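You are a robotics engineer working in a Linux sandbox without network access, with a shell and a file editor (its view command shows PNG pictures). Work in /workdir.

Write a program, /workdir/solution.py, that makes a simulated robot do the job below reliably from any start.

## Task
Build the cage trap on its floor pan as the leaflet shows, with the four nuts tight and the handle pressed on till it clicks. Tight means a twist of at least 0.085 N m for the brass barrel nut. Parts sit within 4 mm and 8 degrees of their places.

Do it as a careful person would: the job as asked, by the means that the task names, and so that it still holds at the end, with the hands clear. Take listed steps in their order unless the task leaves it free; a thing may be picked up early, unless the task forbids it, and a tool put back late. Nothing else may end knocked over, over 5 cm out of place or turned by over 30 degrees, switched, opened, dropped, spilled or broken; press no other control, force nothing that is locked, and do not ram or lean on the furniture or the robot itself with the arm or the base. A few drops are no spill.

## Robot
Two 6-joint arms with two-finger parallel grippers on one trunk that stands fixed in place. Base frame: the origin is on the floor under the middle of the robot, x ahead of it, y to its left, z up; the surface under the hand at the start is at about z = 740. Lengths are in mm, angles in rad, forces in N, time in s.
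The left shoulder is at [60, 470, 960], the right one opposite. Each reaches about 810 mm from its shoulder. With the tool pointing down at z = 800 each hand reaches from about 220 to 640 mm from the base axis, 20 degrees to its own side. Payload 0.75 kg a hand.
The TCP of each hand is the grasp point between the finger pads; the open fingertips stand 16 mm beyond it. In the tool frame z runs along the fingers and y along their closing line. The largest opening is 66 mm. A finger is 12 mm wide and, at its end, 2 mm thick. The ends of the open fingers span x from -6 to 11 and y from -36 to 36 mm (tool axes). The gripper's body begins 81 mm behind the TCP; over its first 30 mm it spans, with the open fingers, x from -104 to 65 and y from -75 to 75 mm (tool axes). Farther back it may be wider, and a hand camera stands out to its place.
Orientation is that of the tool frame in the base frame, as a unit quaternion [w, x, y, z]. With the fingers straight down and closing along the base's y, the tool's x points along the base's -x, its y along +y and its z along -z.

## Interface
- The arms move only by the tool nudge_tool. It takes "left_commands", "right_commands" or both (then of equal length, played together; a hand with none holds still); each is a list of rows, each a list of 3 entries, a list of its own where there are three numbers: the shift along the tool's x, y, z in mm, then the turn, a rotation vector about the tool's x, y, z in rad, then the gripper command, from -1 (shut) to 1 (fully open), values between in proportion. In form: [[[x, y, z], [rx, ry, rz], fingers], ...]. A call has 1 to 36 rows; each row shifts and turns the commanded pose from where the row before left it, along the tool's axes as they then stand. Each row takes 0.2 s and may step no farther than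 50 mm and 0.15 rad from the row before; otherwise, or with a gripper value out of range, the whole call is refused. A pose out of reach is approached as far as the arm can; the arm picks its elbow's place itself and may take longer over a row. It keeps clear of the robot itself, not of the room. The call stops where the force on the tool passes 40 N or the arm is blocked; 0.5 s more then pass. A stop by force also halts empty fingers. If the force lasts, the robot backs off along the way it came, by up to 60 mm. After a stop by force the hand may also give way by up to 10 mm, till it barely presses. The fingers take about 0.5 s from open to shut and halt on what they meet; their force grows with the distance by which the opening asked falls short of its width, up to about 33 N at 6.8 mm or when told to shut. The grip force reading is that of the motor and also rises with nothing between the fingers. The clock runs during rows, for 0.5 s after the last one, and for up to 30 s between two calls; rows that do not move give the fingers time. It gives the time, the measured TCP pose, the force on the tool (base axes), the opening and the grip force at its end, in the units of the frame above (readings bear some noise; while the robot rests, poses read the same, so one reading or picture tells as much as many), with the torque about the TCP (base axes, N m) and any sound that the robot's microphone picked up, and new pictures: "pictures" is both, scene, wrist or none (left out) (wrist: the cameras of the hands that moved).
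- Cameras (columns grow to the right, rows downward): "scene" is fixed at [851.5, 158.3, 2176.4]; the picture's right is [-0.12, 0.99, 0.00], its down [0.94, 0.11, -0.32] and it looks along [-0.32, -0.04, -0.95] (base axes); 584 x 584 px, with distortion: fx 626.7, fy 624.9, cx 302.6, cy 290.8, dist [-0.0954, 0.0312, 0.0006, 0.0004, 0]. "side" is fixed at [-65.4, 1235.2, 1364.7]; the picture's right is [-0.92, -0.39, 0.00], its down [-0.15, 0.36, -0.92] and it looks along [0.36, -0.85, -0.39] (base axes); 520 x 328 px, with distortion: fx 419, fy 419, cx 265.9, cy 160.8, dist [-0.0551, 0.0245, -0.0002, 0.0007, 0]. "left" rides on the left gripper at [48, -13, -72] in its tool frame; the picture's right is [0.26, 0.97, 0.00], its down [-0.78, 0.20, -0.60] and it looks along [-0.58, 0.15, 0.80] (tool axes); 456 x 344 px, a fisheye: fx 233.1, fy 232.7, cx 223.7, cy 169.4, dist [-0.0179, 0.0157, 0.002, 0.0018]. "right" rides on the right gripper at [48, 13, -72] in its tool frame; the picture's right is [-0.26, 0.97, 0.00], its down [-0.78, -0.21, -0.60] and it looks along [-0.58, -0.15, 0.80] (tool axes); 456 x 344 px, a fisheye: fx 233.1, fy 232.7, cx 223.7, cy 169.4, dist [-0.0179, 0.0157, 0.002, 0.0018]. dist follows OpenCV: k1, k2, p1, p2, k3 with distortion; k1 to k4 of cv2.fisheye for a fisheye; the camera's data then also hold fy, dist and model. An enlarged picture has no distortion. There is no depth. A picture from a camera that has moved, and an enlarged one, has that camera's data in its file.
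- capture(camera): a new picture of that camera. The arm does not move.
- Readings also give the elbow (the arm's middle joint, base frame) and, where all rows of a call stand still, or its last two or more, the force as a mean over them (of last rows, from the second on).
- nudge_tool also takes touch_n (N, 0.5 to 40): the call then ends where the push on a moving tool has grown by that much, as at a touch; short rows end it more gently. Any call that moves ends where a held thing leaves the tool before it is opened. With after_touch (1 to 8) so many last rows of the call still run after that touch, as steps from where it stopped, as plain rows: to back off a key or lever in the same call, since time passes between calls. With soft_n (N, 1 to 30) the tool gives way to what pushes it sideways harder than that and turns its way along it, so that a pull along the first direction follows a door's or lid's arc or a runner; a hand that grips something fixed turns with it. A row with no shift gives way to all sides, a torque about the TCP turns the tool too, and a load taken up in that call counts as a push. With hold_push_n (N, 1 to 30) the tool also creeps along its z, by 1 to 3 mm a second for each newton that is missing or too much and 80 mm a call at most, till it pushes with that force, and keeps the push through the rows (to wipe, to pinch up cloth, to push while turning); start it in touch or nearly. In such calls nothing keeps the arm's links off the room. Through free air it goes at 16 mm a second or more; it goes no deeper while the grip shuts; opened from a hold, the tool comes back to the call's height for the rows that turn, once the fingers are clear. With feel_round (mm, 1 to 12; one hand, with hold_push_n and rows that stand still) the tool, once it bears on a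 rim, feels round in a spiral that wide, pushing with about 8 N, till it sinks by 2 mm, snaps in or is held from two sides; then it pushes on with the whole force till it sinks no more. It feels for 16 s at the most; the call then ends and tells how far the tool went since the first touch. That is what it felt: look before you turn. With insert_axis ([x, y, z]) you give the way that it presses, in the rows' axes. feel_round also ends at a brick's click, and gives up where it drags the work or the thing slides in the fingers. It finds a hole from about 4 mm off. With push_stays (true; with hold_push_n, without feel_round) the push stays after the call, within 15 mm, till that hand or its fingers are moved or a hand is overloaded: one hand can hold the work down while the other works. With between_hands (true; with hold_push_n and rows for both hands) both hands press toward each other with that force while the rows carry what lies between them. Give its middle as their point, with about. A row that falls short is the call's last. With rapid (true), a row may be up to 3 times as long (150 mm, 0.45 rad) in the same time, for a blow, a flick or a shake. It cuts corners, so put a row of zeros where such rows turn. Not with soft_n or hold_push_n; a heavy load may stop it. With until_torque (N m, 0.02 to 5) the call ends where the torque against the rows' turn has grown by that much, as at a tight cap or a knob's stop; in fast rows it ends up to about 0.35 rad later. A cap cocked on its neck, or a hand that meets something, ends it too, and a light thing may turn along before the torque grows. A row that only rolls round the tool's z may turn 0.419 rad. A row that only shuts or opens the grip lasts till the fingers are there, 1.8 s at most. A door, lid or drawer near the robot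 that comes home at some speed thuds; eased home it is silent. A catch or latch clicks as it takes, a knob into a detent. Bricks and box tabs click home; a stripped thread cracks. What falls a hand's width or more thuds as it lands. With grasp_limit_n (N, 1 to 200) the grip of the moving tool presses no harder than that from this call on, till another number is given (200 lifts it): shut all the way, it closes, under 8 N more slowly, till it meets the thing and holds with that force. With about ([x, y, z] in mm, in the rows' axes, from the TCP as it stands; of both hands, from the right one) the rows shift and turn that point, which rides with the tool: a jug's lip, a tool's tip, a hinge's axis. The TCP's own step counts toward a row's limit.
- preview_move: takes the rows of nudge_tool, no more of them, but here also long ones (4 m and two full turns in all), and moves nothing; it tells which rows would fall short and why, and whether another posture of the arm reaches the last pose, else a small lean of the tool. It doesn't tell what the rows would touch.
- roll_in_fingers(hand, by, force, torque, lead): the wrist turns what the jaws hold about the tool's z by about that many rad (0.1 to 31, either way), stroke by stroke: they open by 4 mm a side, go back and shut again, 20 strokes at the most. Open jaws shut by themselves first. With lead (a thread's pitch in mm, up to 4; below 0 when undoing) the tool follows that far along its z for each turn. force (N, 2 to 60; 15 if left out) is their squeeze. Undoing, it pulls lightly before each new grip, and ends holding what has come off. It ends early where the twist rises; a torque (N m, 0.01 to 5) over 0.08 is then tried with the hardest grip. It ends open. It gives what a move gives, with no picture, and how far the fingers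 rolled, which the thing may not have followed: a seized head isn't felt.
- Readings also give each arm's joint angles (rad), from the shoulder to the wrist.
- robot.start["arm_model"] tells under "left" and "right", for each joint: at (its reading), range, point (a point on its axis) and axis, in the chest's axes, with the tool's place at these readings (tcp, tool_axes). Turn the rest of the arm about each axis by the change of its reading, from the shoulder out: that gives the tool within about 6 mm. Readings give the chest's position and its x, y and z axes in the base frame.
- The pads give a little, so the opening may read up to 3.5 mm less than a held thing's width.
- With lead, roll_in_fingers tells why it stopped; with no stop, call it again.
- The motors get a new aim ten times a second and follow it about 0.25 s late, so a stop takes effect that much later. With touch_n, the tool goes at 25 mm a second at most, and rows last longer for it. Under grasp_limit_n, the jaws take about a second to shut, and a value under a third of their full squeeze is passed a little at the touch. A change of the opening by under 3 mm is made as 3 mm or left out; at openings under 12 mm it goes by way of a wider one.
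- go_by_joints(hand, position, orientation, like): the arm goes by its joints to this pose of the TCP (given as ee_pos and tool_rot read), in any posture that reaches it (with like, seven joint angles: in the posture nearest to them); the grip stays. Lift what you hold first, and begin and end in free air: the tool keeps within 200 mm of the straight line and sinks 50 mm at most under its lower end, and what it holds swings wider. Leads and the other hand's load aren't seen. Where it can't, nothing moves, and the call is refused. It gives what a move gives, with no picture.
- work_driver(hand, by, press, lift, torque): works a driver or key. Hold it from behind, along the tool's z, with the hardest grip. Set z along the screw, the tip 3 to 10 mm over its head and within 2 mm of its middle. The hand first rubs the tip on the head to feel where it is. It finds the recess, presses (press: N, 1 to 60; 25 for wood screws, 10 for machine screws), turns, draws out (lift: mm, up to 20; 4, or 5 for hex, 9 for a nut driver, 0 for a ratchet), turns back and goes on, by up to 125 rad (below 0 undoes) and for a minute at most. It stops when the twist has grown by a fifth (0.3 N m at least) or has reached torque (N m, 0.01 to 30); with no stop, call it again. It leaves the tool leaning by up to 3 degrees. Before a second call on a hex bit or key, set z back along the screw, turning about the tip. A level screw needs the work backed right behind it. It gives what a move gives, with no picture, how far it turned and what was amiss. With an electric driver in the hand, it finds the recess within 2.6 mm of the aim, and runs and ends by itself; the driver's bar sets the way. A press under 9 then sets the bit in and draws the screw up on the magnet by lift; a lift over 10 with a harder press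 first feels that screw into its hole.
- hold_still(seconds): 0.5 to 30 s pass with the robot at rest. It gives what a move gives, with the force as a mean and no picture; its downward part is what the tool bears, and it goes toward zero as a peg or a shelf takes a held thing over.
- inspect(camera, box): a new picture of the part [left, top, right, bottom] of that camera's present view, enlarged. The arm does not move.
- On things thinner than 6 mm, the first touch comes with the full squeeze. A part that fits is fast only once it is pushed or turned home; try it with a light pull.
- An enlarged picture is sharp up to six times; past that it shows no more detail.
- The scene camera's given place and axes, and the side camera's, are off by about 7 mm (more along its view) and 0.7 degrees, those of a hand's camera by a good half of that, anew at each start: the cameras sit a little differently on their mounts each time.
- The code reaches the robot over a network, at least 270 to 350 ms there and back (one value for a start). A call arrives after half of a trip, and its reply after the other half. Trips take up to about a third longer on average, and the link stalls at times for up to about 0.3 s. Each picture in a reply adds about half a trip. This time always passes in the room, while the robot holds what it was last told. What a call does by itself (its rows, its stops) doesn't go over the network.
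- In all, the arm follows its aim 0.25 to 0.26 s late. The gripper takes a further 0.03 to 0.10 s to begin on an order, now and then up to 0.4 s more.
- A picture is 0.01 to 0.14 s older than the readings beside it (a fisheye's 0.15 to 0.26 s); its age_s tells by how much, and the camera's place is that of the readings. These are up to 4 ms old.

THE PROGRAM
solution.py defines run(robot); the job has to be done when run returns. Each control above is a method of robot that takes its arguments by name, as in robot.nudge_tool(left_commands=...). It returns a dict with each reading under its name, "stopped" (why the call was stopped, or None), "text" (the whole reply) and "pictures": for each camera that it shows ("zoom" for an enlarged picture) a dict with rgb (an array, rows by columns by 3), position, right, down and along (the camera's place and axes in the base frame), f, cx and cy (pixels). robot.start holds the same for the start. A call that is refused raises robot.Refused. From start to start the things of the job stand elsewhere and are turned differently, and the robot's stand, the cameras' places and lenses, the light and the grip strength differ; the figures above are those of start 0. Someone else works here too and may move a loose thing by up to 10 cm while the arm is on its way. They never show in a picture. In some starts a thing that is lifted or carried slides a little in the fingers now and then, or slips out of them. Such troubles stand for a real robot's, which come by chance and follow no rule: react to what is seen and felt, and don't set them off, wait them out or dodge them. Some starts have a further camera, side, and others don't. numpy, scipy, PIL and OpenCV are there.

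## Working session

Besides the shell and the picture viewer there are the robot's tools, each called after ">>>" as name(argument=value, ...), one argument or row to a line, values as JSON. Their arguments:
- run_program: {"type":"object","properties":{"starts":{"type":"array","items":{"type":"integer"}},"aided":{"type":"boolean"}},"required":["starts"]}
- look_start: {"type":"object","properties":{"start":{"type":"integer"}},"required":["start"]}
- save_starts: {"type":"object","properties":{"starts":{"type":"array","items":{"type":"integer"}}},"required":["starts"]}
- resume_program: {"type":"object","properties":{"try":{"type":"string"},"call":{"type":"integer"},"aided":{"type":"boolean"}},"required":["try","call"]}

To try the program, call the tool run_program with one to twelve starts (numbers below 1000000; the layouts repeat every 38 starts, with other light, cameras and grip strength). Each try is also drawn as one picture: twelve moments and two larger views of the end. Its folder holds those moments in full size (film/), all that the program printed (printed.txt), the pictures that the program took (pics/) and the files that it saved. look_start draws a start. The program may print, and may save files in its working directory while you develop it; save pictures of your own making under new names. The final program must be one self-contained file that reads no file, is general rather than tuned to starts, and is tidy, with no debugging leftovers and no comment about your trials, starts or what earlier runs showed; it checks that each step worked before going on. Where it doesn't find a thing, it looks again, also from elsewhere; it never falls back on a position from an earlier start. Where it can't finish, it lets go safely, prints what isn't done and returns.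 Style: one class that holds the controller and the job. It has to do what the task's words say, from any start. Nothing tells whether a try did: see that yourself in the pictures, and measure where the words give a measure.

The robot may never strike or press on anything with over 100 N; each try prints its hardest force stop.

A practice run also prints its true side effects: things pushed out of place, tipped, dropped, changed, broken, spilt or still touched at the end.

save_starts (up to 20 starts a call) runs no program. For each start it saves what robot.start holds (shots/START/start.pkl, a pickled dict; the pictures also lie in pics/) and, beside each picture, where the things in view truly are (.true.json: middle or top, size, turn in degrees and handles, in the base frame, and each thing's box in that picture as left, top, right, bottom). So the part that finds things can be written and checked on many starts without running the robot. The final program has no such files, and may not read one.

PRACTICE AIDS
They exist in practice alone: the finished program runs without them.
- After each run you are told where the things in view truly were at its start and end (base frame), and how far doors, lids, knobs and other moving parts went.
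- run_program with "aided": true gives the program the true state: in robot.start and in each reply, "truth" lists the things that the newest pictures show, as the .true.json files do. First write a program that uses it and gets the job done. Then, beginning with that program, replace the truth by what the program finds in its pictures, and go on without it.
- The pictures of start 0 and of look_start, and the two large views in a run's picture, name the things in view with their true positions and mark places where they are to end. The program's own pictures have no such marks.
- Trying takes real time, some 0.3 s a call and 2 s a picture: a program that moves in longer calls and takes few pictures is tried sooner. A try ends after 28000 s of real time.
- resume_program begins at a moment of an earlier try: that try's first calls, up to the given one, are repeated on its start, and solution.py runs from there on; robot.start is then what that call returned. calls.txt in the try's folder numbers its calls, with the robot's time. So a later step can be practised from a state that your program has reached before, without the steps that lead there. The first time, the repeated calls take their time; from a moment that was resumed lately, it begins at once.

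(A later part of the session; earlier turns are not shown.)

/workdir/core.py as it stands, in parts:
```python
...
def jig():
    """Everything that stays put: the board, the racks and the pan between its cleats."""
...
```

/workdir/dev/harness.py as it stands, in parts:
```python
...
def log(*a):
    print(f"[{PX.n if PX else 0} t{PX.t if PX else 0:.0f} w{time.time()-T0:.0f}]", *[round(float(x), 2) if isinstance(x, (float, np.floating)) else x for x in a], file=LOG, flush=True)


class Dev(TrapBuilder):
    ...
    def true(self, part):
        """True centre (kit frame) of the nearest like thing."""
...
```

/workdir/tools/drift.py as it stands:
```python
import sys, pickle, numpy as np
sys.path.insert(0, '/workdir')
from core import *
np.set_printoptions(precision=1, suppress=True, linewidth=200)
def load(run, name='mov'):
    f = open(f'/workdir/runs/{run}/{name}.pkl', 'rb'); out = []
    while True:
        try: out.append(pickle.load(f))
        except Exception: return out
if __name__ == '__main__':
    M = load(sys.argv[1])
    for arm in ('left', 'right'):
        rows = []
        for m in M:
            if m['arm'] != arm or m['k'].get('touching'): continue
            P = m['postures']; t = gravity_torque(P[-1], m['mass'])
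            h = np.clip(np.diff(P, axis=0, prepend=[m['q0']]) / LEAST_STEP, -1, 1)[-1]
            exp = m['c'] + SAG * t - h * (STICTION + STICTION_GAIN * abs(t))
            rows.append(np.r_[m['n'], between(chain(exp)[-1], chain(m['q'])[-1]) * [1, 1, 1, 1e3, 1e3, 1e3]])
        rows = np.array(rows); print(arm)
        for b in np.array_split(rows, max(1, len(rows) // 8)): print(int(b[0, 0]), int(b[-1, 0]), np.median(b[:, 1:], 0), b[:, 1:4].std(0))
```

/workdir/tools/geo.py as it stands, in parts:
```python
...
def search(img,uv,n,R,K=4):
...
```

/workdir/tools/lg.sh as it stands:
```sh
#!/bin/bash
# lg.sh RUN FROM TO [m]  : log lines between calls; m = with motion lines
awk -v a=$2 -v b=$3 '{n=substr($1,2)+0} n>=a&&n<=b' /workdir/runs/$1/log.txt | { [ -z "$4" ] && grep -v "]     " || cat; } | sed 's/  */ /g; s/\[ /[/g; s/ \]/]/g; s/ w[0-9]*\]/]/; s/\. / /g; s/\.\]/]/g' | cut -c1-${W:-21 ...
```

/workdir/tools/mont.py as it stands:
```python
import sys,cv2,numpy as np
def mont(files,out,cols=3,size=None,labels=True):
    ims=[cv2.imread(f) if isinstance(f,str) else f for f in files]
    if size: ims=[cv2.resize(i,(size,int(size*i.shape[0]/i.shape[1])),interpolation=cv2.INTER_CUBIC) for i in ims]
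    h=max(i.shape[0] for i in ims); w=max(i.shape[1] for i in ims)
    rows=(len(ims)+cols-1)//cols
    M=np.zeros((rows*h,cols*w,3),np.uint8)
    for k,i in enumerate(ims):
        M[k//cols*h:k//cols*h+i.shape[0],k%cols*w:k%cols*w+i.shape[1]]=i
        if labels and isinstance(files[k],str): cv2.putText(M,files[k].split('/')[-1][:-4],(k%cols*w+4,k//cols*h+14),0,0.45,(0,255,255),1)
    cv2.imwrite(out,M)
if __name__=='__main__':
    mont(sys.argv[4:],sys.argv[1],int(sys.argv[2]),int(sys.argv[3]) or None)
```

View /tmp/m.png

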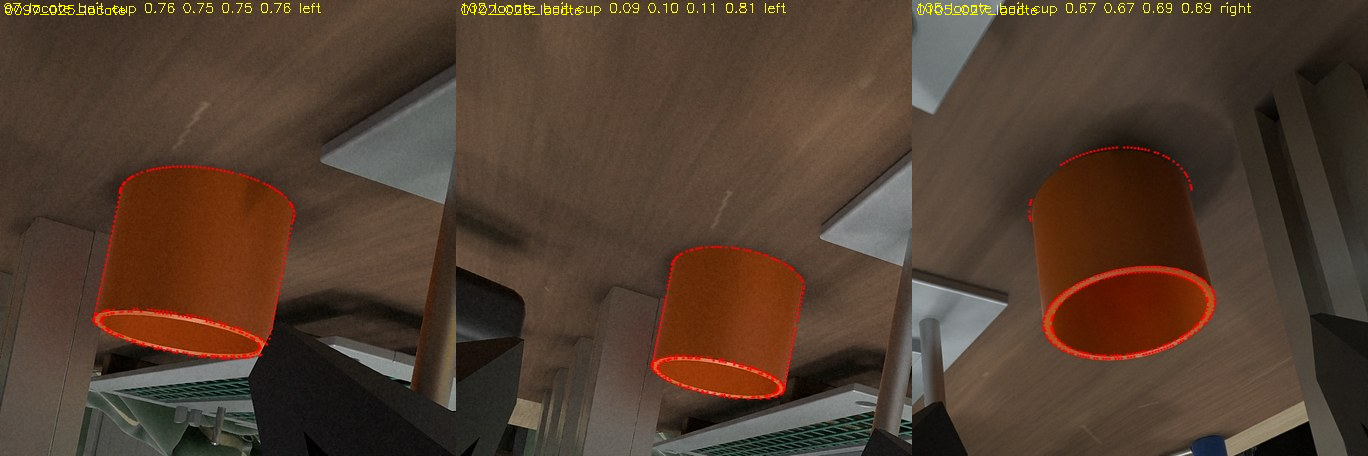

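```bash
cd /workdir && grep -n "RECOVER" runs/019_start13/log.txt | cut -c1-140; python3 - <<'EOF'
import json,glob
for f in glob.glob('/workdir/shots/7/pics/*scene.true.json'):
    d=json.load(open(f)); d=d if isinstance(d,list) else d.get('things',d)
    for t in d:
        if any(k in t['name'] for k in ('handle','cup','lever','nut')): print(t['name'],t.get('centre',t.get('top')))
EOF
```

```text
148:[174 t324 w471] RECOVER RuntimeError: the right arm was stopped: stopped in row 19 (right hand): the held thing left the tool; the comma
287:[345 t642 w1135] RECOVER RuntimeError: the corner post has shifted
294:[353 t661 w1157] RECOVER RuntimeError: the right hand is held up
301:[359 t678 w1186] RECOVER RuntimeError: the right arm was stopped: stopped in row 4 (right hand): the force on the tool passed its limit 
306:[362 t689 w1205] RECOVER RuntimeError: the corner post has shifted
307:[362 t689 w1214] RECOVER RuntimeError: there is no way to bring the corner post to its place
313:[366 t715 w1252] RECOVER RuntimeError: the right hand is held up
315:[367 t717 w1266] RECOVER RuntimeError: there is no way to bring the corner post to its place
316:[367 t717 w1276] RECOVER RuntimeError: there is no way to bring the corner post to its place
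317:[367 t717 w1287] RECOVER RuntimeError: there is no way to bring the corner post to its place
318:[367 t717 w1298] RECOVER RuntimeError: there is no way to bring the corner post to its place
319:[367 t717 w1310] RECOVER RuntimeError: there is no way to bring the corner post to its place
320:[367 t717 w1321] RECOVER RuntimeError: there is no way to bring the corner post to its place
321:[367 t717 w1321] RECOVER NoneType: None
323:[368 t750 w1348] RECOVER NoneType: None
325:[369 t755 w1354] RECOVER NoneType: None
326:[369 t755 w1354] RECOVER NoneType: None
327:[369 t755 w1354] RECOVER NoneType: None
328:[369 t755 w1354] RECOVER NoneType: None
329:[369 t755 w1354] RECOVER NoneType: None
330:[369 t755 w1354] RECOVER NoneType: None
331:[369 t755 w1354] RECOVER NoneType: None
332:[369 t755 w1354] RECOVER NoneType: None
orange bait cup [404.0, -150.0, 771.0]
blue trigger lever [288.0, -39.0, 766.0]
brass barrel nut [397.0, -427.0, 766.0]
brass barrel nut [421.0, -329.0, 766.0]
brass barrel nut [349.0, -258.0, 766.0]
```

```bash
cd /workdir && W=230 tools/lg.sh 019_start13 165 176 m | tail -5;  W=200 tools/lg.sh 019_start13 177 345 | grep -v "register\|  part\|observe" | cut -c1-200; W=210 tools/lg.sh 019_start13 342 367 m | grep -v "no way"; ls runs/019_start13/dbg | awk -F_ '$1>=340' | tr '\n' ' '
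```

```text
[170 t313] shut right (20, 200) 19.5 33.2 F [-2.2 -1.8 2.8] [0.02 -0.05 0.01]
[171 t314] r glide 3 at [-83.6 -200.1 103.6] miss [-0.6 0.3 -0.4 -0.7 1.4 5.7] F [0 0.6 -2.7] [0.06 -0.06 0.03] o 19.5 part [-86.9 -200.5 14.5]
[172 t318] l traverse<travel<park<make_way 16 at [-160.9 533.7 249.1] miss [-0.7 0.7 0.1 1.2 -1 -1.9] F [4 0 0.7] [0.07 -0.08 -0.01] o 66.0
[173 t323] SOUND stopped in row 19 (right hand): the held thing left the tool; the commanded pose is now the measured one None
[174 t324] RECOVER RuntimeError: the right arm was stopped: stopped in row 19 (right hand): the held thing left the tool; the commanded pose is now the measured one
[203 t326] part bait cup (array([-1.32, 82.11, 3.41]), array([0., -0., 1]))
[203 t326] part nut (array([-144.9 , -239.78, 0.2]), array([-0 , -0.01, 1]))
[203 t326] part nut (array([-121.08, -335.14, -0.22]), array([-0., 0., 1]))
[203 t326] part nut (array([-160.18, -385.28, -0.28]), array([-0., 0., 1]))
[203 t326] part nut (array([-89.98, -421.53, -0.23]), array([-0., 0., 1]))
[203 t326] part handle (array([-210.54, -338.74, -9.19]), array([-0.92, -0.4 , 0.01]))
[203 t326] part lever (array([-140.88, -60.14, 0.13]), array([-0., 0., 1]))
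[203 t326] PLAN corner post right pinch [3 0 90] z [-0 -0.26 -0.97] -> [-173.6 -117.65 0] [-0.14 0.22 -0.97] q [0.74 0.57 1.46 0.21 1.08 1.6] drop 0 cost 5.94 room 0 cpu 5.8
[208 t387] shut right (20, 200) 19.5 33.0 F [-1.9 -0.5 4.7] [-0.06 0.08 -0.01]
[219 t406] PLAN corner post left pinch [3 0 90] z [0.33 -0.51 -0.79] -> [52 110 3] [0.61 0 -0.79] q [-0.68 0.9 0.95 0.54 0.83 -0.85] drop 0 cost 1.75 room 0 cpu 6.77
[225 t427] shut left (20, 200) 19.5 32.9 F [-3.4 5.2 -0.3] [-0.08 -0.03 -0.03]
[246 t458] saved post
[246 t458] ===== corner post [52 -110 3]
[246 t458] PLAN corner post right pinch [0 -3 90] z [-0.61 0 -0.79] -> [52 -110 3] [0.61 -0 -0.79] q [0.74 0.96 0.85 -0.62 0.88 -2.17] drop 0 cost 2.64 room 0 cpu 4.63
[252 t474] shut right (20, 200) 19.2 32.8 F [6.7 3.3 0.1] [0.01 0.08 -0.04]
[295 t548] saved post
[295 t548] ===== corner post [-52 110 3]
[295 t548] PLAN corner post right pinch [3 0 90] z [0 0 -1] -> [-147.81 -140.55 0] [-0 0 -1] q [0.79 0.62 1.34 -0.08 1.17 -1.31] drop 0 cost 3.65 room 0 cpu 5.33
[300 t564] shut right (20, 200) 19.5 32.8 F [2.4 0.4 7.8] [-0.21 0.25 0.03]
[311 t578] PLAN corner post left pinch [3 0 90] z [0.3 -0.53 -0.8] -> [-52 110 3] [0 -0.61 -0.79] q [-0.45 0.71 1.3 -0.74 0.95 1.61] drop 0 cost 1.28 room 0 cpu 4.8
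[318 t598] shut left (20, 200) 19.5 32.8 F [-4 6.9 0.4] [-0.06 -0.05 0.02]
[339 t630] saved post
[339 t630] ===== corner post [-52 -110 3]
[339 t630] PLAN corner post right pinch [3 0.26 90.95] z [0.02 0.75 -0.66] -> [-86.97 -206.57 0] [0.11 0.56 -0.82] q [0.4 0.46 1.78 0.72 0.71 1.6] drop 0 cost 8.88 room -1.82 cpu 4.65
[345 t642] RECOVER RuntimeError: the corner post has shifted
[345 t642] PLAN corner post right pinch [3 2.58 89.39] z [0.01 0.65 -0.76] -> [-169.98 -313.27 0] [-0.15 0.7 -0.7] q [0.07 0.38 2.04 0.82 1.08 0.86] drop 0 cost 11.42 room -2.6 cpu 4.82
[345 t642] observe observe corner post True match 0.27 0.32 0.36 0.30 278 step [1.2 13.6 -3.3 32.6 -5.1 20.5] at [-44.9 -56.1 -2.7] true [-83 -82 14]
[345 t642] observe locate corner post True match 0.27 0.32 0.36 0.30 278 step [1.2 13.6 -3.3 32.6 -5.1 20.5] at [-44.9 -56.1 -2.7] true [-83 -82 14]
[345 t642] RECOVER RuntimeError: the corner post has shifted
[345 t642] PLAN corner post right pinch [3 2.58 89.39] z [0.01 0.65 -0.76] -> [-169.98 -313.27 0] [-0.15 0.7 -0.7] q [0.07 0.38 2.04 0.82 1.08 0.86] drop 0 cost 11.42 room -2.6 cpu 4.82
[346 t653] r traverse<travel<take 2 at [-52 -123.1 43.7] miss [-1.7 1.4 -0 5.1 -3 6.1] F [0.4 0 -2.1] [0.01 0.06 0.02] o 39.5
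[351 t653] observe observe corner post True match 0.29 0.35 0.35 0.24 285 step [0 6.2 -1.2 71.9 40.1 18.4] at [-44.9 -49.9 -3.9] true [-83 -82 14]
[351 t653] observe locate corner post True match 0.29 0.35 0.35 0.24 285 step [0 6.2 -1.2 71.9 40.1 18.4] at [-44.9 -49.9 -3.9] true [-83 -82 14]
[352 t659] r glide<take 4 at [-45.3 -106.3 18.5] miss [0.8 -2.2 -1.2 -9.1 -2.3 0.6] F [-3 -1.5 1.8] [-0.01 -0.07 -0.05] o 39.5
[353 t661] r glide<take 4 at [-34.6 -91.3 12.6] miss [10.4 -4.5 10.9 14.6 -16.2 -18.8] F [-5.1 -5.7 10.3] [-0.01 -0.2 -0.1] o 39.3
[353 t661] RECOVER RuntimeError: the right hand is held up
[354 t663] r glide<back_off<recover<recover 5 at [-38 -125.3 47] miss [0.1 1.2 -0.9 1.9 -0.3 -4] F [3.7 1.6 -1.5] [0.04 -0.05 -0.04] o 39.5
[354 t663] PLAN corner post right pinch [3 3.84 50.07] z [-0.04 0.68 -0.73] -> [-118.55 -147.36 0] [-0.51 0.53 -0.68] q [0.44 0.94 1.12 0.68 1.46 -2.12] drop 0 cost 19.19 room -5.5 cpu 5.09
[355 t673] r traverse<travel<take 19 at [-52.1 -79.8 39.1] miss [-0.6 0.7 -0.7 -4.2 1.7 3.9] F [-2.3 -2.2 2.5] [-0.02 0.07 0.11] o 39.5
[356 t673] observe locate corner post True match 0.40 0.18 0.54 0.47 44 step [0.8 -0.2 -1.9 -3.9 28 -6.6] at [-44.1 -50.1 -5.8] true [-84 -82 14]
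[357 t675] r glide<take 3 at [-46.2 -66.4 19] miss [0.6 -2.3 -0.7 1.2 -0.2 -4.8] F [-3.3 -2.9 0.7] [0.04 0.02 -0.02] o 39.5
[358 t677] SOUND stopped in row 4 (right hand): the force on the tool passed its limit at 40 N (the readings are from after the stop); the commanded pose is now the measured one None
[359 t678] RECOVER RuntimeError: the right arm was stopped: stopped in row 4 (right hand): the force on the tool passed its limit at 40 N (the readings are from after the stop); the commanded pose is now the me
[360 t680] r glide<back_off<recover<recover 5 at [-38.9 -97.6 46.7] miss [-0.3 -0.7 -1.6 1.5 0.5 -0.6] F [3.5 2.8 -2.5] [-0.02 -0.07 -0.05] o 39.5
[360 t680] PLAN corner post right pinch [3 3.46 90.57] z [-0.07 0.08 -0.99] -> [-74.53 -241.7 0] [-0.27 0.96 -0.08] q [0.09 0.96 1.41 1.29 1.62 -2.36] drop 0 cost 20.81 room -5.5 cpu 5.44
[361 t689] r traverse<travel<take 9 at [-46.4 -92.7 47.5] miss [-0.3 -1 -3.3 -9 6.2 -1.9] F [-4.1 -3 0.7] [-0.03 -0.01 0] o 32.5
[362 t689] observe locate corner post True match 0.23 0.27 0.36 0.35 161 step [-14.7 -0.4 -0.1 10.9 -31.5 6.9] at [-58.8 -50.4 -5.9] true [-84 -67 14]
[362 t689] RECOVER RuntimeError: the corner post has shifted
[362 t689] PLAN corner post right pinch [3 3.5 89.95] z [-0.04 0.04 -1] -> [-96.87 -191.47 0] [0.92 -0.4 -0.04] q [1.07 0.87 1.68 -1.71 1.46 2.55] drop 0 cost 30.34 room -5.5 cpu 9.33
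[363 t710] r traverse<travel<take 2 at [-60.5 -89.3 46.1] miss [-1.1 0.8 -4.3 1 0.1 0] F [0.7 0.6 0] [0.04 -0.1 0.02] o 39.5
[364 t710] observe locate corner post True match 0.42 0.00 0.02 0.13 152 step [3.7 0.1 -0.3 1.9 78 -1.1] at [-55 -50.4 -6.2] true [-84 -67 14]
[365 t712] r glide<take 3 at [-53.2 -84.5 40.5] miss [0.4 4.6 15.4 11.3 -14.2 -1.2] F [-6.3 -5.7 9.2] [0.03 -0.41 -0.12] o 39.5
[366 t715] r glide<take 6 at [-47.2 -81 41.2] miss [8.6 6.8 41 35 -43.3 -9.8] F [-11.5 -9.4 24.9] [0.24 -0.84 -0.25] o 39.5
[366 t715] RECOVER RuntimeError: the right hand is held up
[367 t717] r glide<back_off<recover<recover 5 at [-48.4 -85.9 90.8] miss [-0.8 1.5 -0 -2.3 -2.6 3.4] F [0.3 2.2 -2.6] [0.07 -0.07 -0.01] o 39.5
[367 t717] RECOVER NoneType: None
0345_067_observe.jpg 0345_068_locate.jpg 0351_069_observe.jpg 0351_070_locate.jpg 0356_071_locate.jpg 0362_072_locate.jpg 0364_073_locate.jpg 
```

```bash
cd /workdir && d=runs/019_start13/dbg; python3 tools/mont.py /tmp/m.png 1 0 $d/0345_068* ; ls runs/019_start13/pics | wc -l; cat tools/off.py | head -40; cat tools/t_find.py
```

```text
330
import sys,pickle,glob,json
sys.path.insert(0,'/workdir')
import core
from core import *
np.set_printoptions(precision=2,suppress=True,linewidth=200)
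OFF={0:(0,0),1:(50,50),2:(100,-150),3:(50,-150),4:(0,50),5:(100,-100),6:(50,0),7:(0,-50),8:(0,-50),9:(50,-100),10:(50,-100),11:(50,0),12:(150,0),13:(100,-50),14:(50,-50),15:(0,0),16:(50,-50),17:(50,-50),18:(100,0),19:(50,-150)}
SURV=[1,2,3,4,5,7,10,12,14,16,18,19]
def truth(s):
    o=np.array([470+OFF[s][0],60+OFF[s][1],758.])
    return [dict(t,kit=np.array(t['centre'])-o) for t in json.load(open(f'/workdir/shots/{s}/pics/000_scene.true.json'))['things']]
def load(path,cls=None):
    cls=cls or TrapBuilder
    b=cls.__new__(cls); vars(b).update(pickle.load(open(glob.glob(path)[0],'rb')))
    for v in getattr(b,'V',[]): v.image=v.image.astype(np.float32)
    return b
from off import *
import time
class B(TrapBuilder):
    def register(self,views): return True
    def look(self,camera,points,margin=12):
        for k,v in enumerate(self.V):
            if v.camera is camera: return self.V.pop(k)
    def pictures(self,cameras,points,margin=12):
        n,p,vs=min(self.C,key=lambda c:norm(c[1][:2,3]-points[0,:2]))
        if norm(p[:2,3]-points[0,:2])>70: print('  stray',points[0],margin); return []
        for v in vs: v.image=v.image.astype(np.float32)
        return vs
    def recognise(self,views,form,spot):
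        t=time.time(); fit=super().recognise(views,form,spot); view=max(views,key=lambda v:len(self.outline(v,form,fit.pose,self.kit_solids()).points))
        im=np.ascontiguousarray(np.clip(view.image,0,255).astype(np.uint8)[:,:,::-1]); c=self.project(view,apply(fit.pose,form.middle)); r=int(view.focal*(8+.6*np.ptp(form.corners,axis=0).max())/norm(spot-view.pose[:3,3])); k=150/(2*r)
        im=cv2.resize(cv2.getRectSubPix(im,(2*r,2*r),tuple(map(float,c))),(150,150),interpolation=cv2.INTER_AREA)
        for u,w in (self.outline(view,form,fit.pose,self.kit_solids()).pixels-c)*k+74.5: cv2.circle(im,(int(u*16),int(w*16)),4,(0,255,0) if fit.match>FOUND_MATCH else (0,0,255),-1,cv2.LINE_AA,4)
        cv2.putText(im,f'{self.s} {form.name[-4:]} {fit.match:.2f} {np.degrees(np.arccos(fit.pose[2,2])):.0f}',(2,12),0,.42,(0,255,255)); cv2.putText(im,f'{time.time()-t:.1f}s {fit.count}',(2,146),0,.4,(0,255,255)); ims.append(im)
        for v in views: v.maps={}
        return fit
F=dict(post=post(),roof=roof(),tr=treadle(),gd=mesh_panel('guard',38,62,GREY),ep=mesh_panel('end',44,100,GREEN),sh=shutter(),lp=mesh_panel('long',102,100,GREEN),nut=nut(),cup=cup(),lever=lever(),handle=handle())
ims=[];res=pickle.load(open('v/loose.pkl','rb'))
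for s in [int(a) for a in sys.argv[1:]] or (1,2,4,7,10,14,16,19):
    b=load(f'runs/014_start{s}/state/*survey.pkl',B); b.s=s; b.parts=[]
    P=lambda k,p=None: b.parts.append(Record(shape=F[k],pose=p))
    for k in range(4): P('post',shift([-85,-200-62*k,0])); P('nut')
    P('roof',shift([45,-300,12]));P('tr',shift([-145,122.5,8]));P('gd',shift([-105,315,0]));P('ep',shift([-105,385,0]));P('sh',shift([-105,245,0]))
    for x in (20,85): P('lp',shift([x,300,0])@turn(Z,np.pi/2))
    P('cup');P('lever');P('handle'); t=time.time()
    b.survey([b.fixed[0]]+b.arms)
    print(s,round(time.time()-t,1),'missing',[p.shape.name for p in b.parts if p.pose is None],end=' err ')
    res[s]=[(p.shape.name,p.pose) for p in b.parts if p.shape.name in('nut','bait cup','lever','handle')]
    for t in truth(s):
        c=[apply(p.pose,p.shape.middle) for p in b.parts if p.pose is not None and p.shape.name in('nut','bait cup','lever') and t['name'].endswith(p.shape.name)]
        if c: print(t['name'].split()[-1],round(norm(np.array(c)-t['kit'],axis=1).min(),1),end=' ')
    print()
pickle.dump(res,open('v/loose2.pkl','wb'))
from mont import mont
mont(ims,'v/a.png',12)
```

View /tmp/m.png

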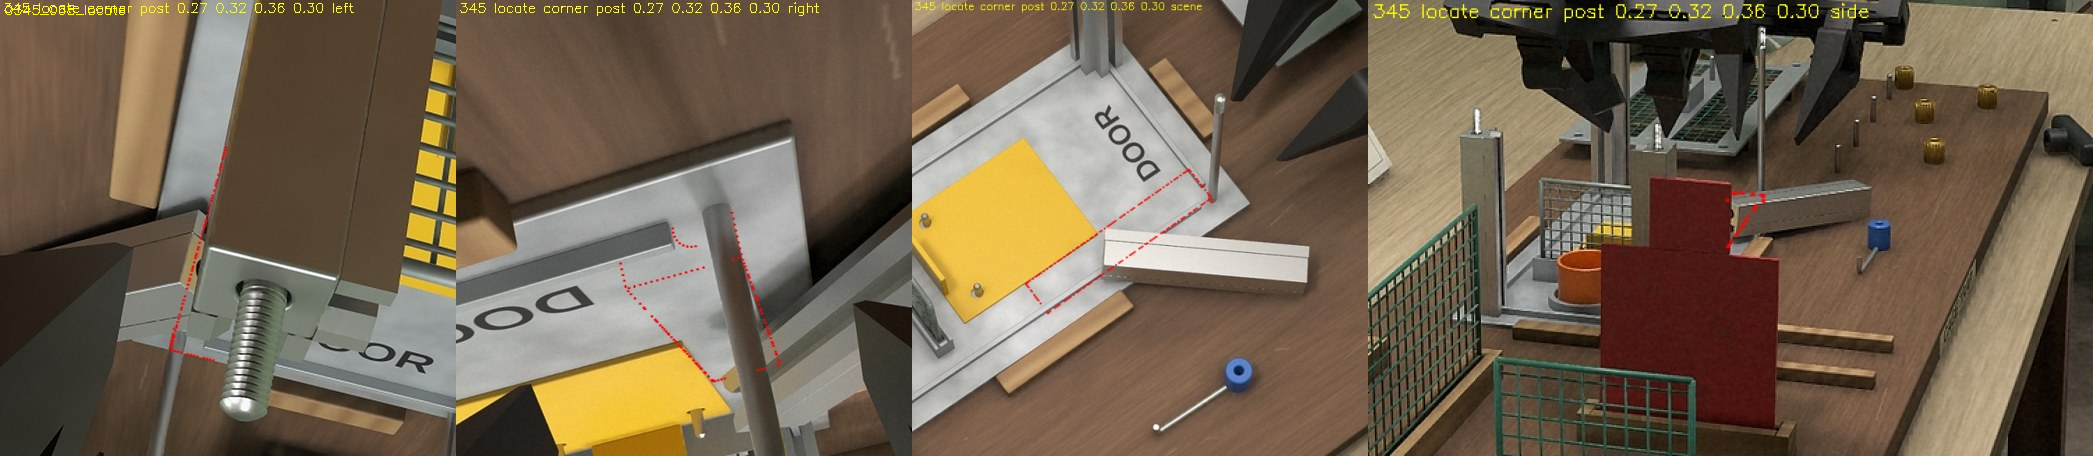

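```bash
cd /workdir
cat > tools/stats.py <<'EOF'
import sys, re, glob, collections, numpy as np
S = collections.defaultdict(list); big = []
for f in [g for a in sys.argv[1:] for g in glob.glob(f'/workdir/runs/{a}*/log.txt')]:
    for l in open(f):
        m = re.search(r'observe (\w+) ([a-z ]+) (True|False) match ([\d. ]+?) (\d+) step', l)
        if m and m[1] != 'observe': S[m[2], m[1]].append((max(map(float, m[4].split())), int(m[5])))
        m = re.search(r'\] +[lr] (\S+) \d+ at .*?miss \[(.*?)\]', l)
        if m and not any(k in m[1] for k in ('lower', 'wring', 'feel')):
            v = np.array(m[2].split(), float)
            if np.linalg.norm(v[:3]) > 7: big.append((f.split('/')[-2][4:], l.split()[0][1:], m[1][:22], int(np.linalg.norm(v[:3]))))
for name in sorted({k[0] for k in S}):
    print(name.ljust(12), end='')
    for who in ('locate', 'gauge', 'put', 'measure'):
        if (name, who) in S:
            v = np.array(S[name, who]); print(f' | {who} n{len(v)}', *np.percentile(v[:, 0], [0, 25, 50]).round(2), 'c', int(v[:, 1].min()), int(np.median(v[:, 1])), end='')
    print()
print(*[' '.join(map(str, b)) for b in big[:60]], sep='; ')
EOF
python3 tools/stats.py 019
```

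```text
bait cup     | locate n13 0.69 0.79 0.82 c 222 269 | gauge n20 0.55 0.62 0.68 c 406 483 | put n7 0.56 0.76 0.78 c 390 438
bait guard   | locate n3 0.64 0.66 0.67 c 192 195 | gauge n6 0.69 0.7 0.71 c 360 437 | put n3 0.73 0.74 0.74 c 409 419
corner post  | locate n17 0.35 0.42 0.58 c 44 292 | gauge n25 0.59 0.65 0.68 c 443 729 | put n11 0.58 0.64 0.68 c 490 857
end panel    | locate n1 0.73 0.73 0.73 c 247 247 | gauge n3 0.76 0.76 0.76 c 405 427 | put n1 0.73 0.73 0.73 c 215 215
handle       | locate n11 0.35 0.52 0.56 c 44 144 | gauge n3 0.66 0.7 0.74 c 283 305 | put n1 0.76 0.76 0.76 c 366 366
lever        | locate n4 0.56 0.57 0.63 c 190 196 | gauge n42 0.26 0.4 0.41 c 196 365 | put n3 0.41 0.52 0.62 c 307 363
long panel   | locate n2 0.72 0.73 0.74 c 327 341 | gauge n4 0.79 0.8 0.81 c 719 771 | put n2 0.74 0.76 0.78 c 569 591
nut          | locate n7 0.15 0.58 0.66 c 158 190 | gauge n9 0.51 0.59 0.63 c 168 257 | put n6 0.58 0.6 0.62 c 317 334 | measure n18 0.52 0.6 0.61 c 196 241
roof         | locate n1 0.75 0.75 0.75 c 801 801 | gauge n3 0.71 0.72 0.73 c 1266 1283 | put n1 0.72 0.72 0.72 c 1590 1590
shutter      | locate n2 0.76 0.77 0.78 c 245 275 | gauge n11 0.76 0.78 0.78 c 418 431 | put n1 0.77 0.77 0.77 c 307 307
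treadle      | locate n4 0.79 0.8 0.82 c 265 278 | gauge n4 0.77 0.78 0.78 c 486 508 | put n4 0.76 0.78 0.78 c 524 571
start1 555 glide<tighten 7; start1 623 traverse<travel<take 8; start1 806 glide<back_off<put 8; start1 817 traverse<travel<put 8; start1 875 glide<back_off<put 7; start1 880 glide<take 19; start1 885 glide 20; start1 886 traverse<travel<put 17; start1 904 traverse<travel<put 7; start1 937 put 8; start1 962 glide<put 7; start1 984 put 7; start1 1043 glide<back_off<put 7; start1 1061 glide<offer<put 14; start1 1101 glide<put 7; start0 140 glide 12; start0 187 glide<take 30; start7 96 traverse<travel<take 28; start7 98 glide<take 13; start7 99 glide<take 15; start7 107 glide<take 18; start7 112 glide<take 18; start7 117 glide<take 23; start7 122 glide<take 17; start7 136 traverse<travel<put 18; start7 140 glide<offer<put 32; start7 142 glide<put 22; start7 159 traverse<travel<put 13; start7 163 glide<offer<put 14; start7 166 traverse<travel<put 12; start7 169 glide<offer<put 13; start7 172 traverse<travel<put 12; start7 175 glide<offer<put 13; start7 178 traverse<travel<put 12; start7 181 glide<offer<put 12; start13 227 traverse<travel<put 12; start13 255 traverse<watch<put 10; start13 353 glide<take 15; start13 365 glide<take 16; start13 366 glide<take 42
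```

```bash
cd /workdir && W=175 tools/lg.sh 019_start1 878 886 m;  W=175 tools/lg.sh 019_start13 226 232 m; W=175 tools/lg.sh 019_start13 255 255 m; W=175 tools/lg.sh 019_start1 1051 1126 m | grep -v "observe\|watch" | cut -c1-175 | head -48
```

```text
[878 t1801] l traverse<travel<take 22 at [9.7 -17.8 166.9] miss [4.8 3.8 3.2 -1.3 -5.8 3.4] F [0.6 -1.2 1.2] [0.09 0.08 -0.05] o 33.7
[879 t1801] observe locate lever True match 0.70 0.69 0.70 0.69 200 step [0 0.1 -0 0.3 0 1.9] at [7.6 -69.8 118.5] true [7 -70 119]
[880 t1803] l glide<take 4 at [13.7 -28.6 159] miss [7.8 5.4 16.9 -22.9 -9.1 20.5] F [-6.6 6.9 12.9] [0.12 0.4 -0.15] o 34.3
[881 t1805] l glide<take 6 at [11.2 -45.9 124.9] miss [4.2 0.7 4.3 -10.9 -7.3 -0.3] F [0.2 -0.1 1.7] [0 0.08 -0.03] o 33.7
[882 t1806] l settle<take 1 at [8.3 -44.9 120.7] miss [1.3 1.7 0.2 2.8 -1.7 1] F [6.3 -4.2 -0.7] [0.01 0.05 -0.01] o 33.7
[883 t1808] l settle<take 1 at [7.2 -45.5 119.8] miss [0.2 1.1 -0.7 2.9 -2.4 1.6] F [4.9 -3.2 -1.2] [0.09 0.06 -0.08] o 33.7
[884 t1809] shut left (14, 200) 12.2 32.8 F [-2 1.3 0.2] [-0.01 -0.08 0.01]
[885 t1810] l glide 4 at [1.1 -42.6 133.4] miss [-2.5 4.3 -19.8 21.4 26.5 -9.1] F [4.1 -3.5 -11.4] [-0.18 -0.04 -0.06] o 12.2 part [1.1 -42.3 124.1]
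[886 t1812] l traverse<travel<put 2 at [1.7 -43.1 139.5] miss [1.7 9.1 -14.3 21.8 22 3.5] F [-5.1 5 -5.2] [-0.08 -0.14 0.02] o 12.2 part [1.5 -42.7 130.2]
[226 t428] l glide 3 at [-176 -121 101.1] miss [0.1 -1.6 -3.5 -1.4 4.9 1.1] F [0.3 -1.2 -3] [-0.08 -0.01 0.01] o 19.5 part [-173.7 -120.2 11.2]
[227 t432] l traverse<travel<put 15 at [52.8 107.5 214.9] miss [1.5 0.5 -12 0.9 12.5 -1] F [3.4 -2.5 1.2] [0.02 0.08 0.01] o 19.5 part [52.4 110.6 125]
[228 t436] r traverse<watch<put 12 at [46.6 -133.9 237.6] miss [-1.3 2 -1.3 -3.6 2.5 2.3] F [-6.2 -1.6 -0.6] [-0.06 0.05 0.02] o 66.0
[230 t436] observe gauge corner post True match 0.76 0.76 0.76 0.76 1134 step [-0.2 0.1 0.3 6.9 2 4.5] at [49.5 107.5 177.2] true [50 108 177]
[231 t439] l glide<offer<put 2 at [52.2 105.9 208.9] miss [0.5 -1 -5.5 1.5 9.7 -5.5] F [7.7 -6 -0.2] [0.06 0.08 0.01] o 19.5 part [51.6 109.1 119.5]
[232 t440] l settle<offer<put 1 at [51.4 107.3 213.4] miss [-0.3 0.3 -1 -6.6 2.6 2.6] F [7.8 -6.6 0.7] [0 0.06 0.03] o 19.5 part [51.4 109.7 124]
[255 t486] l traverse<watch<put 11 at [38.1 177.5 236.9] miss [-0.6 -0.5 -10.7 4.5 20.6 3.4] F [-1.6 -0.2 -1.9] [0.05 -0.01 0.07] o 65.5
[1051 t2053] l glide<take 4 at [-114.2 237.4 122.6] miss [1.3 1.5 0.7 1.4 -2.8 -1.6] F [-1.4 1.8 1.4] [0.02 -0.02 0.07] o 24.1
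[1052 t2054] l settle<take 1 at [-114.4 237.3 122.1] miss [1.1 1.5 0.3 0.9 2.1 -1.9] F [-1.7 1.5 0.7] [0.06 -0.01 0.01] o 24.1
[1053 t2055] l settle<take 1 at [-114.9 235.6 121.1] miss [0.6 -0.3 -0.8 -3.1 1.1 0.6] F [-1 0 1.4] [-0.07 0.01 0.01] o 24.1
[1054 t2057] shut left (3, 200) 2.0 32.7 F [-0.4 0.1 1.4] [0.02 0.2 0.05]
[1055 t2058] l glide 4 at [-113.6 236.7 152.3] miss [1.4 0.7 0.5 -2.7 2.3 -4.8] F [1.1 0.4 -2.2] [-0.09 0 -0.08] o 2.0 part [-103.2 245.8 31.7]
[1056 t2061] r traverse<travel<park<make_way 9 at [-164.4 -532.6 247.6] miss [-4.2 0.4 -1.4 2.1 3.8 -3.2] F [0.7 1.2 -3.1] [0.06 -0.09 0.01] o 66.0
[1057 t2066] l traverse<travel<put 17 at [-10.1 -106.2 262.4] miss [0.4 3.8 -0.5 -0.3 3.9 -2] F [-1.4 3.1 -2] [-0.07 -0.05 -0.04] o 2.0 part [-0.1 -106.3 141.5]
[1061 t2072] l glide<offer<put 3 at [3.9 -104.8 271.2] miss [2.7 5.4 13.4 -9 -5.5 1.7] F [-3.1 2.6 -2.4] [0.08 0.05 0.05] o 2.0 part [7.3 -111.7 149.5]
[1062 t2073] l put 1 at [5.5 -103.4 273.2] miss [1.6 1.3 2 -1.5 0.2 -2.9] F [0.7 0 -0.9] [0.04 0 0] o 2.0 part [8.9 -110.5 151.6]
[1063 t2074] l glide<put 2 at [7.4 -102.1 264] miss [1.8 1.4 0.4 1 1.2 -3.6] F [4.8 -7.6 0.6] [0.04 0.11 0.05] o 2.0 part [10.6 -109 142.4]
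[1063 t2074] RECOVER RuntimeError: the left hand is held up
[1063 t2074] PLAN shutter left pinch [-10.16 -0.19 121.43] z [0.66 -0.07 -0.74] -> [0 -110 7] [0.71 -0 -0.71] q [-1 0.88 0.93 0.79 1.03 1.8] drop 0 cost 1.27 room -1 cpu 0.02
[1064 t2076] l traverse<travel<put 2 at [-9.6 -110 265.4] miss [0.6 0.1 1.9 -1.6 2 -9] F [-3.8 4.7 -2.2] [-0.12 0.02 -0.09] o 2.0 part [0.4 -110.1 143.9]
[1067 t2079] l glide<offer<put 3 at [4.7 -105.6 259.1] miss [3.5 4.6 1.5 -1.2 -1.3 5.7] F [0.9 -1.4 2] [0.1 0.04 0.03] o 2.0 part [7.6 -111.5 137.6]
[1068 t2080] l settle<offer<put 1 at [2.4 -109.8 255.5] miss [1.3 0.5 -2.1 -0.6 5.7 1.4] F [-1.1 1.8 -1.7] [-0.02 0.05 -0.03] o 2.0 part [4.4 -115.6 134]
[1069 t2082] l settle<offer<put 1 at [2 -109.9 262] miss [0.9 0.3 4.4 -5.1 0.4 3.3] F [-0.5 1.1 -2.4] [-0.08 -0.02 -0.07] o 2.0 part [4.7 -116.3 140.5]
[1070 t2083] l settle<offer<put 1 at [1.4 -109.9 254] miss [0.3 0.3 -3.6 -2.9 0.5 -4.9] F [4.3 -5.6 0] [-0.01 0.02 -0.03] o 2.0 part [4.1 -116 132.5]
[1071 t2084] l settle<offer<put 1 at [1.8 -108.4 259] miss [0.6 1.8 1.4 3.1 -0.9 3.7] F [-4 6.1 -2.9] [-0.06 -0.02 -0.06] o 2.0 part [4.6 -113.7 137.5]
[1072 t2085] l settle<offer<put 1 at [1.4 -110.5 252.2] miss [0.2 -0.3 -5.4 1.5 2.5 -1.6] F [2.6 -2.7 0.9] [0.08 0.02 0.06] o 2.0 part [3.8 -116.1 130.7]
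[1073 t2088] l offer<put 8 at [-8 -109.1 237.8] miss [2.2 1.1 -1.4 -2.9 7.8 0.4] F [5.2 -8.7 0.1] [0.04 0.13 0.03] o 2.0 part [1.3 -109.2 116.5]
[1076 t2091] l glide<lower<put 4 at [-9.1 -108.9 226.8] miss [1.2 1.4 3.5 -7.7 -1 -4.9] F [3 -3.2 0.4] [0.01 0.1 0.02] o 2.0 part [1.3 -109.6 105.6]
[1077 t2093] l glide<lower<put 4 at [-11.4 -113.4 225.2] miss [-1.1 -3.1 13.4 0.9 -22.2 -25] F [-2.8 -1.2 10.2] [0.28 -0.12 0.11] o 2.3 part [1.6 -113.3 104.2]
[1080 t2098] l feel_round<lower<put 13 at [-7.9 -108.3 227.7] miss [2.4 2 5.1 -3.7 -4.1 -3] F [2.7 -5.6 2.2] [0.24 0.14 0.11] o 2.3 part [2.9 -108.5 107.1]
[1081 t2100] l glide<lower<put 4 at [-10.1 -111.4 226.2] miss [0.2 -1.1 13.5 2.9 -24.8 -21] F [-3.4 0.8 9.2] [0.34 -0.05 0.16] o 2.3 part [3.2 -111 105.9]
[1084 t2105] l feel_round<lower<put 13 at [-7.2 -106.8 227.5] miss [3 3.5 3.9 -2.2 2.2 1.9] F [2.9 -4.9 1.8] [0.31 0.17 0.17] o 2.3 part [2.7 -106.8 106.4]
[1085 t2106] l glide<lower<put 4 at [-9.1 -111.9 226] miss [1.1 -1.7 13.5 2 -21.1 -21.1] F [-2.9 -1.7 10.8] [0.42 -0.01 0.25] o 2.6 part [3.6 -111.7 105.1]
[1088 t2112] l feel_round<lower<put 13 at [-7.1 -106 227.7] miss [2.9 4.2 4.5 0.7 -0.6 0.2] F [2.3 -5 1.2] [0.28 0.1 0.13] o 2.3 part [3 -105.7 106.7]
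[1089 t2113] l glide<lower<put 4 at [-8.3 -109.6 226.8] miss [1.7 0.6 14.1 4.4 -19.3 -14.4] F [-3.8 1.4 10.3] [0.43 0.06 0.24] o 2.6 part [4.1 -109 106]
[1092 t2119] l feel_round<lower<put 13 at [-6 -104.6 228.2] miss [4.1 5.6 4.6 4.2 -4.8 -0.5] F [4 -6.7 1.6] [0.15 -0.01 0.1] o 2.3 part [4.7 -103.9 107.6]
[1093 t2120] l glide<lower<put 4 at [-7.5 -108.5 226.3] miss [2.6 1.7 13.1 4.6 -21.8 -19.1] F [-1.8 0.7 10.2] [0.38 -0.1 0.25] o 2.3 part [5.2 -108 105.9]
[1096 t2125] l feel_round<lower<put 13 at [-7.1 -106.2 227.7] miss [3 4 4 -1.4 -2 0.2] F [-3.6 4.3 1.9] [0.08 0.05 0.02] o 2.0 part [3.2 -106.2 106.7]
[1097 t2127] l glide<lower<put 4 at [-8.1 -109.7 227.3] miss [2 0.4 14.6 -1.3 -15.9 -13.9] F [-3.3 0.6 8.3] [0.36 0.16 0.18] o 2.3 part [3.9 -109.9 106.4]
[1100 t2130] l put 1 at [-7 -109.3 227.2] miss [1 0.7 -0.5 8.6 1.1 -6.9] F [-1.6 -2.2 2.2] [0.19 0.13 0.11] o 2.3 part [3.8 -111 106.2]
[1101 t2132] l glide<put 4 at [-4.2 -106.9 256.3] miss [2.8 2.4 -6.7 8.9 9.8 -4.8] F [-2.5 2.5 -1.8] [-0.04 -0.04 -0.05] o 2.0 part [5.4 -107.5 135.2]
[1101 t2132] RECOVER RuntimeError: the shutter has missed its way in
[1101 t2132] PLAN shutter left pinch [-10.02 -0.06 121.09] z [0.75 -0.08 -0.65] -> [0 -110 7] [0.76 -0.05 -0.65] q [-1.01 0.84 1.05 0.93 0.92 1.65] drop 0 cost 1.98 room -1 cp
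[1102 t2134] l traverse<travel<put 2 at [-6.7 -106.2 263.4] miss [3.3 3.9 0.3 -0.9 4.7 0] F [-2.9 5.7 -1.9] [0.02 -0.07 -0.08] o 2.0 part [2.8 -106.2 142.3]
[1105 t2137] l glide<offer<put 3 at [3.5 -106.7 256.9] miss [2.1 3.5 -0.5 0.6 -2.8 4.2] F [-4.6 6.6 -2.4] [-0.02 -0.06 -0.04] o 2.0 part [1.5 -107.8 135.5]
[1106 t2138] l settle<offer<put 1 at [3.3 -108.8 257.5] miss [1.9 1.4 0 -2.5 0.1 -1.1] F [-3.4 6.5 -3.5] [-0.02 -0.11 -0.07] o 2.0 part [0.9 -110.3 136]
[1107 t2139] l settle<offer<put 1 at [1.6 -109.7 257.5] miss [0.2 0.4 0.1 2.9 3.3 0.7] F [-4 6.4 -1.9] [-0.05 -0.04 -0.06] o 2.0 part [-1.2 -110.5 136.1]
[1108 t2140] l settle<offer<put 1 at [1.6 -109.6 258.6] miss [0.2 0.5 1.1 0.6 2.3 0.7] F [3.4 -5.4 -0.5] [0.05 0.06 0.03] o 2.0 part [-1.1 -110.8 137.1]
[1109 t2141] l settle<offer<put 1 at [1.8 -110.1 259.1] miss [0.4 -0 1.7 -3.5 0.7 0.6] F [4.3 -6.5 0.4] [0.1 0.09 0.05] o 2.0 part [-0.7 -111.7 137.7]
[1110 t2142] l settle<offer<put 1 at [1.4 -110.1 256.6] miss [-0 -0 -0.8 -1.8 -1.6 -7.6] F [5.6 -8.5 0.2] [0.05 0.09 0.04] o 2.0 part [-0.9 -111.5 135.2]
[1111 t2145] l offer<put 8 at [-7.5 -108.1 238.9] miss [2.4 2 -0.2 -1.5 3.8 -2.1] F [4.8 -7.9 -0.2] [0.05 0.05 0.05] o 2.0 part [2 -108.2 117.7]
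[1114 t2148] l glide<lower<put 4 at [-7.8 -108.3 225.3] miss [2.1 1.8 1.1 -5.6 0 -3.9] F [0.9 -1.1 0.6] [0.02 0.1 0.06] o 2.0 part [2.1 -108.9 104.4]
[1115 t2150] l glide<lower<put 4 at [-8.1 -107.8 212.4] miss [1.8 2.3 2.2 -8.4 0.5 -2.7] F [1.3 -0.3 0.4] [0.03 0.09 0.1] o 2.0 part [1.8 -108.8 91.6]
[1116 t2152] l glide<lower<put 4 at [-8.3 -107.9 199.4] miss [1.6 2.2 2 -8 2.1 -1.2] F [-0.4 -0.6 0.1] [0 0.09 0.05] o 2.0 part [1.4 -108.7 78.6]
[1117 t2153] l glide<lower<put 4 at [-8.1 -108.2 187.3] miss [1.9 2 2.9 -8.6 1.5 -1.8] F [1.1 -0.9 0.8] [0.03 0.05 0.05] o 2.0 part [1.7 -109.1 66.5]
```

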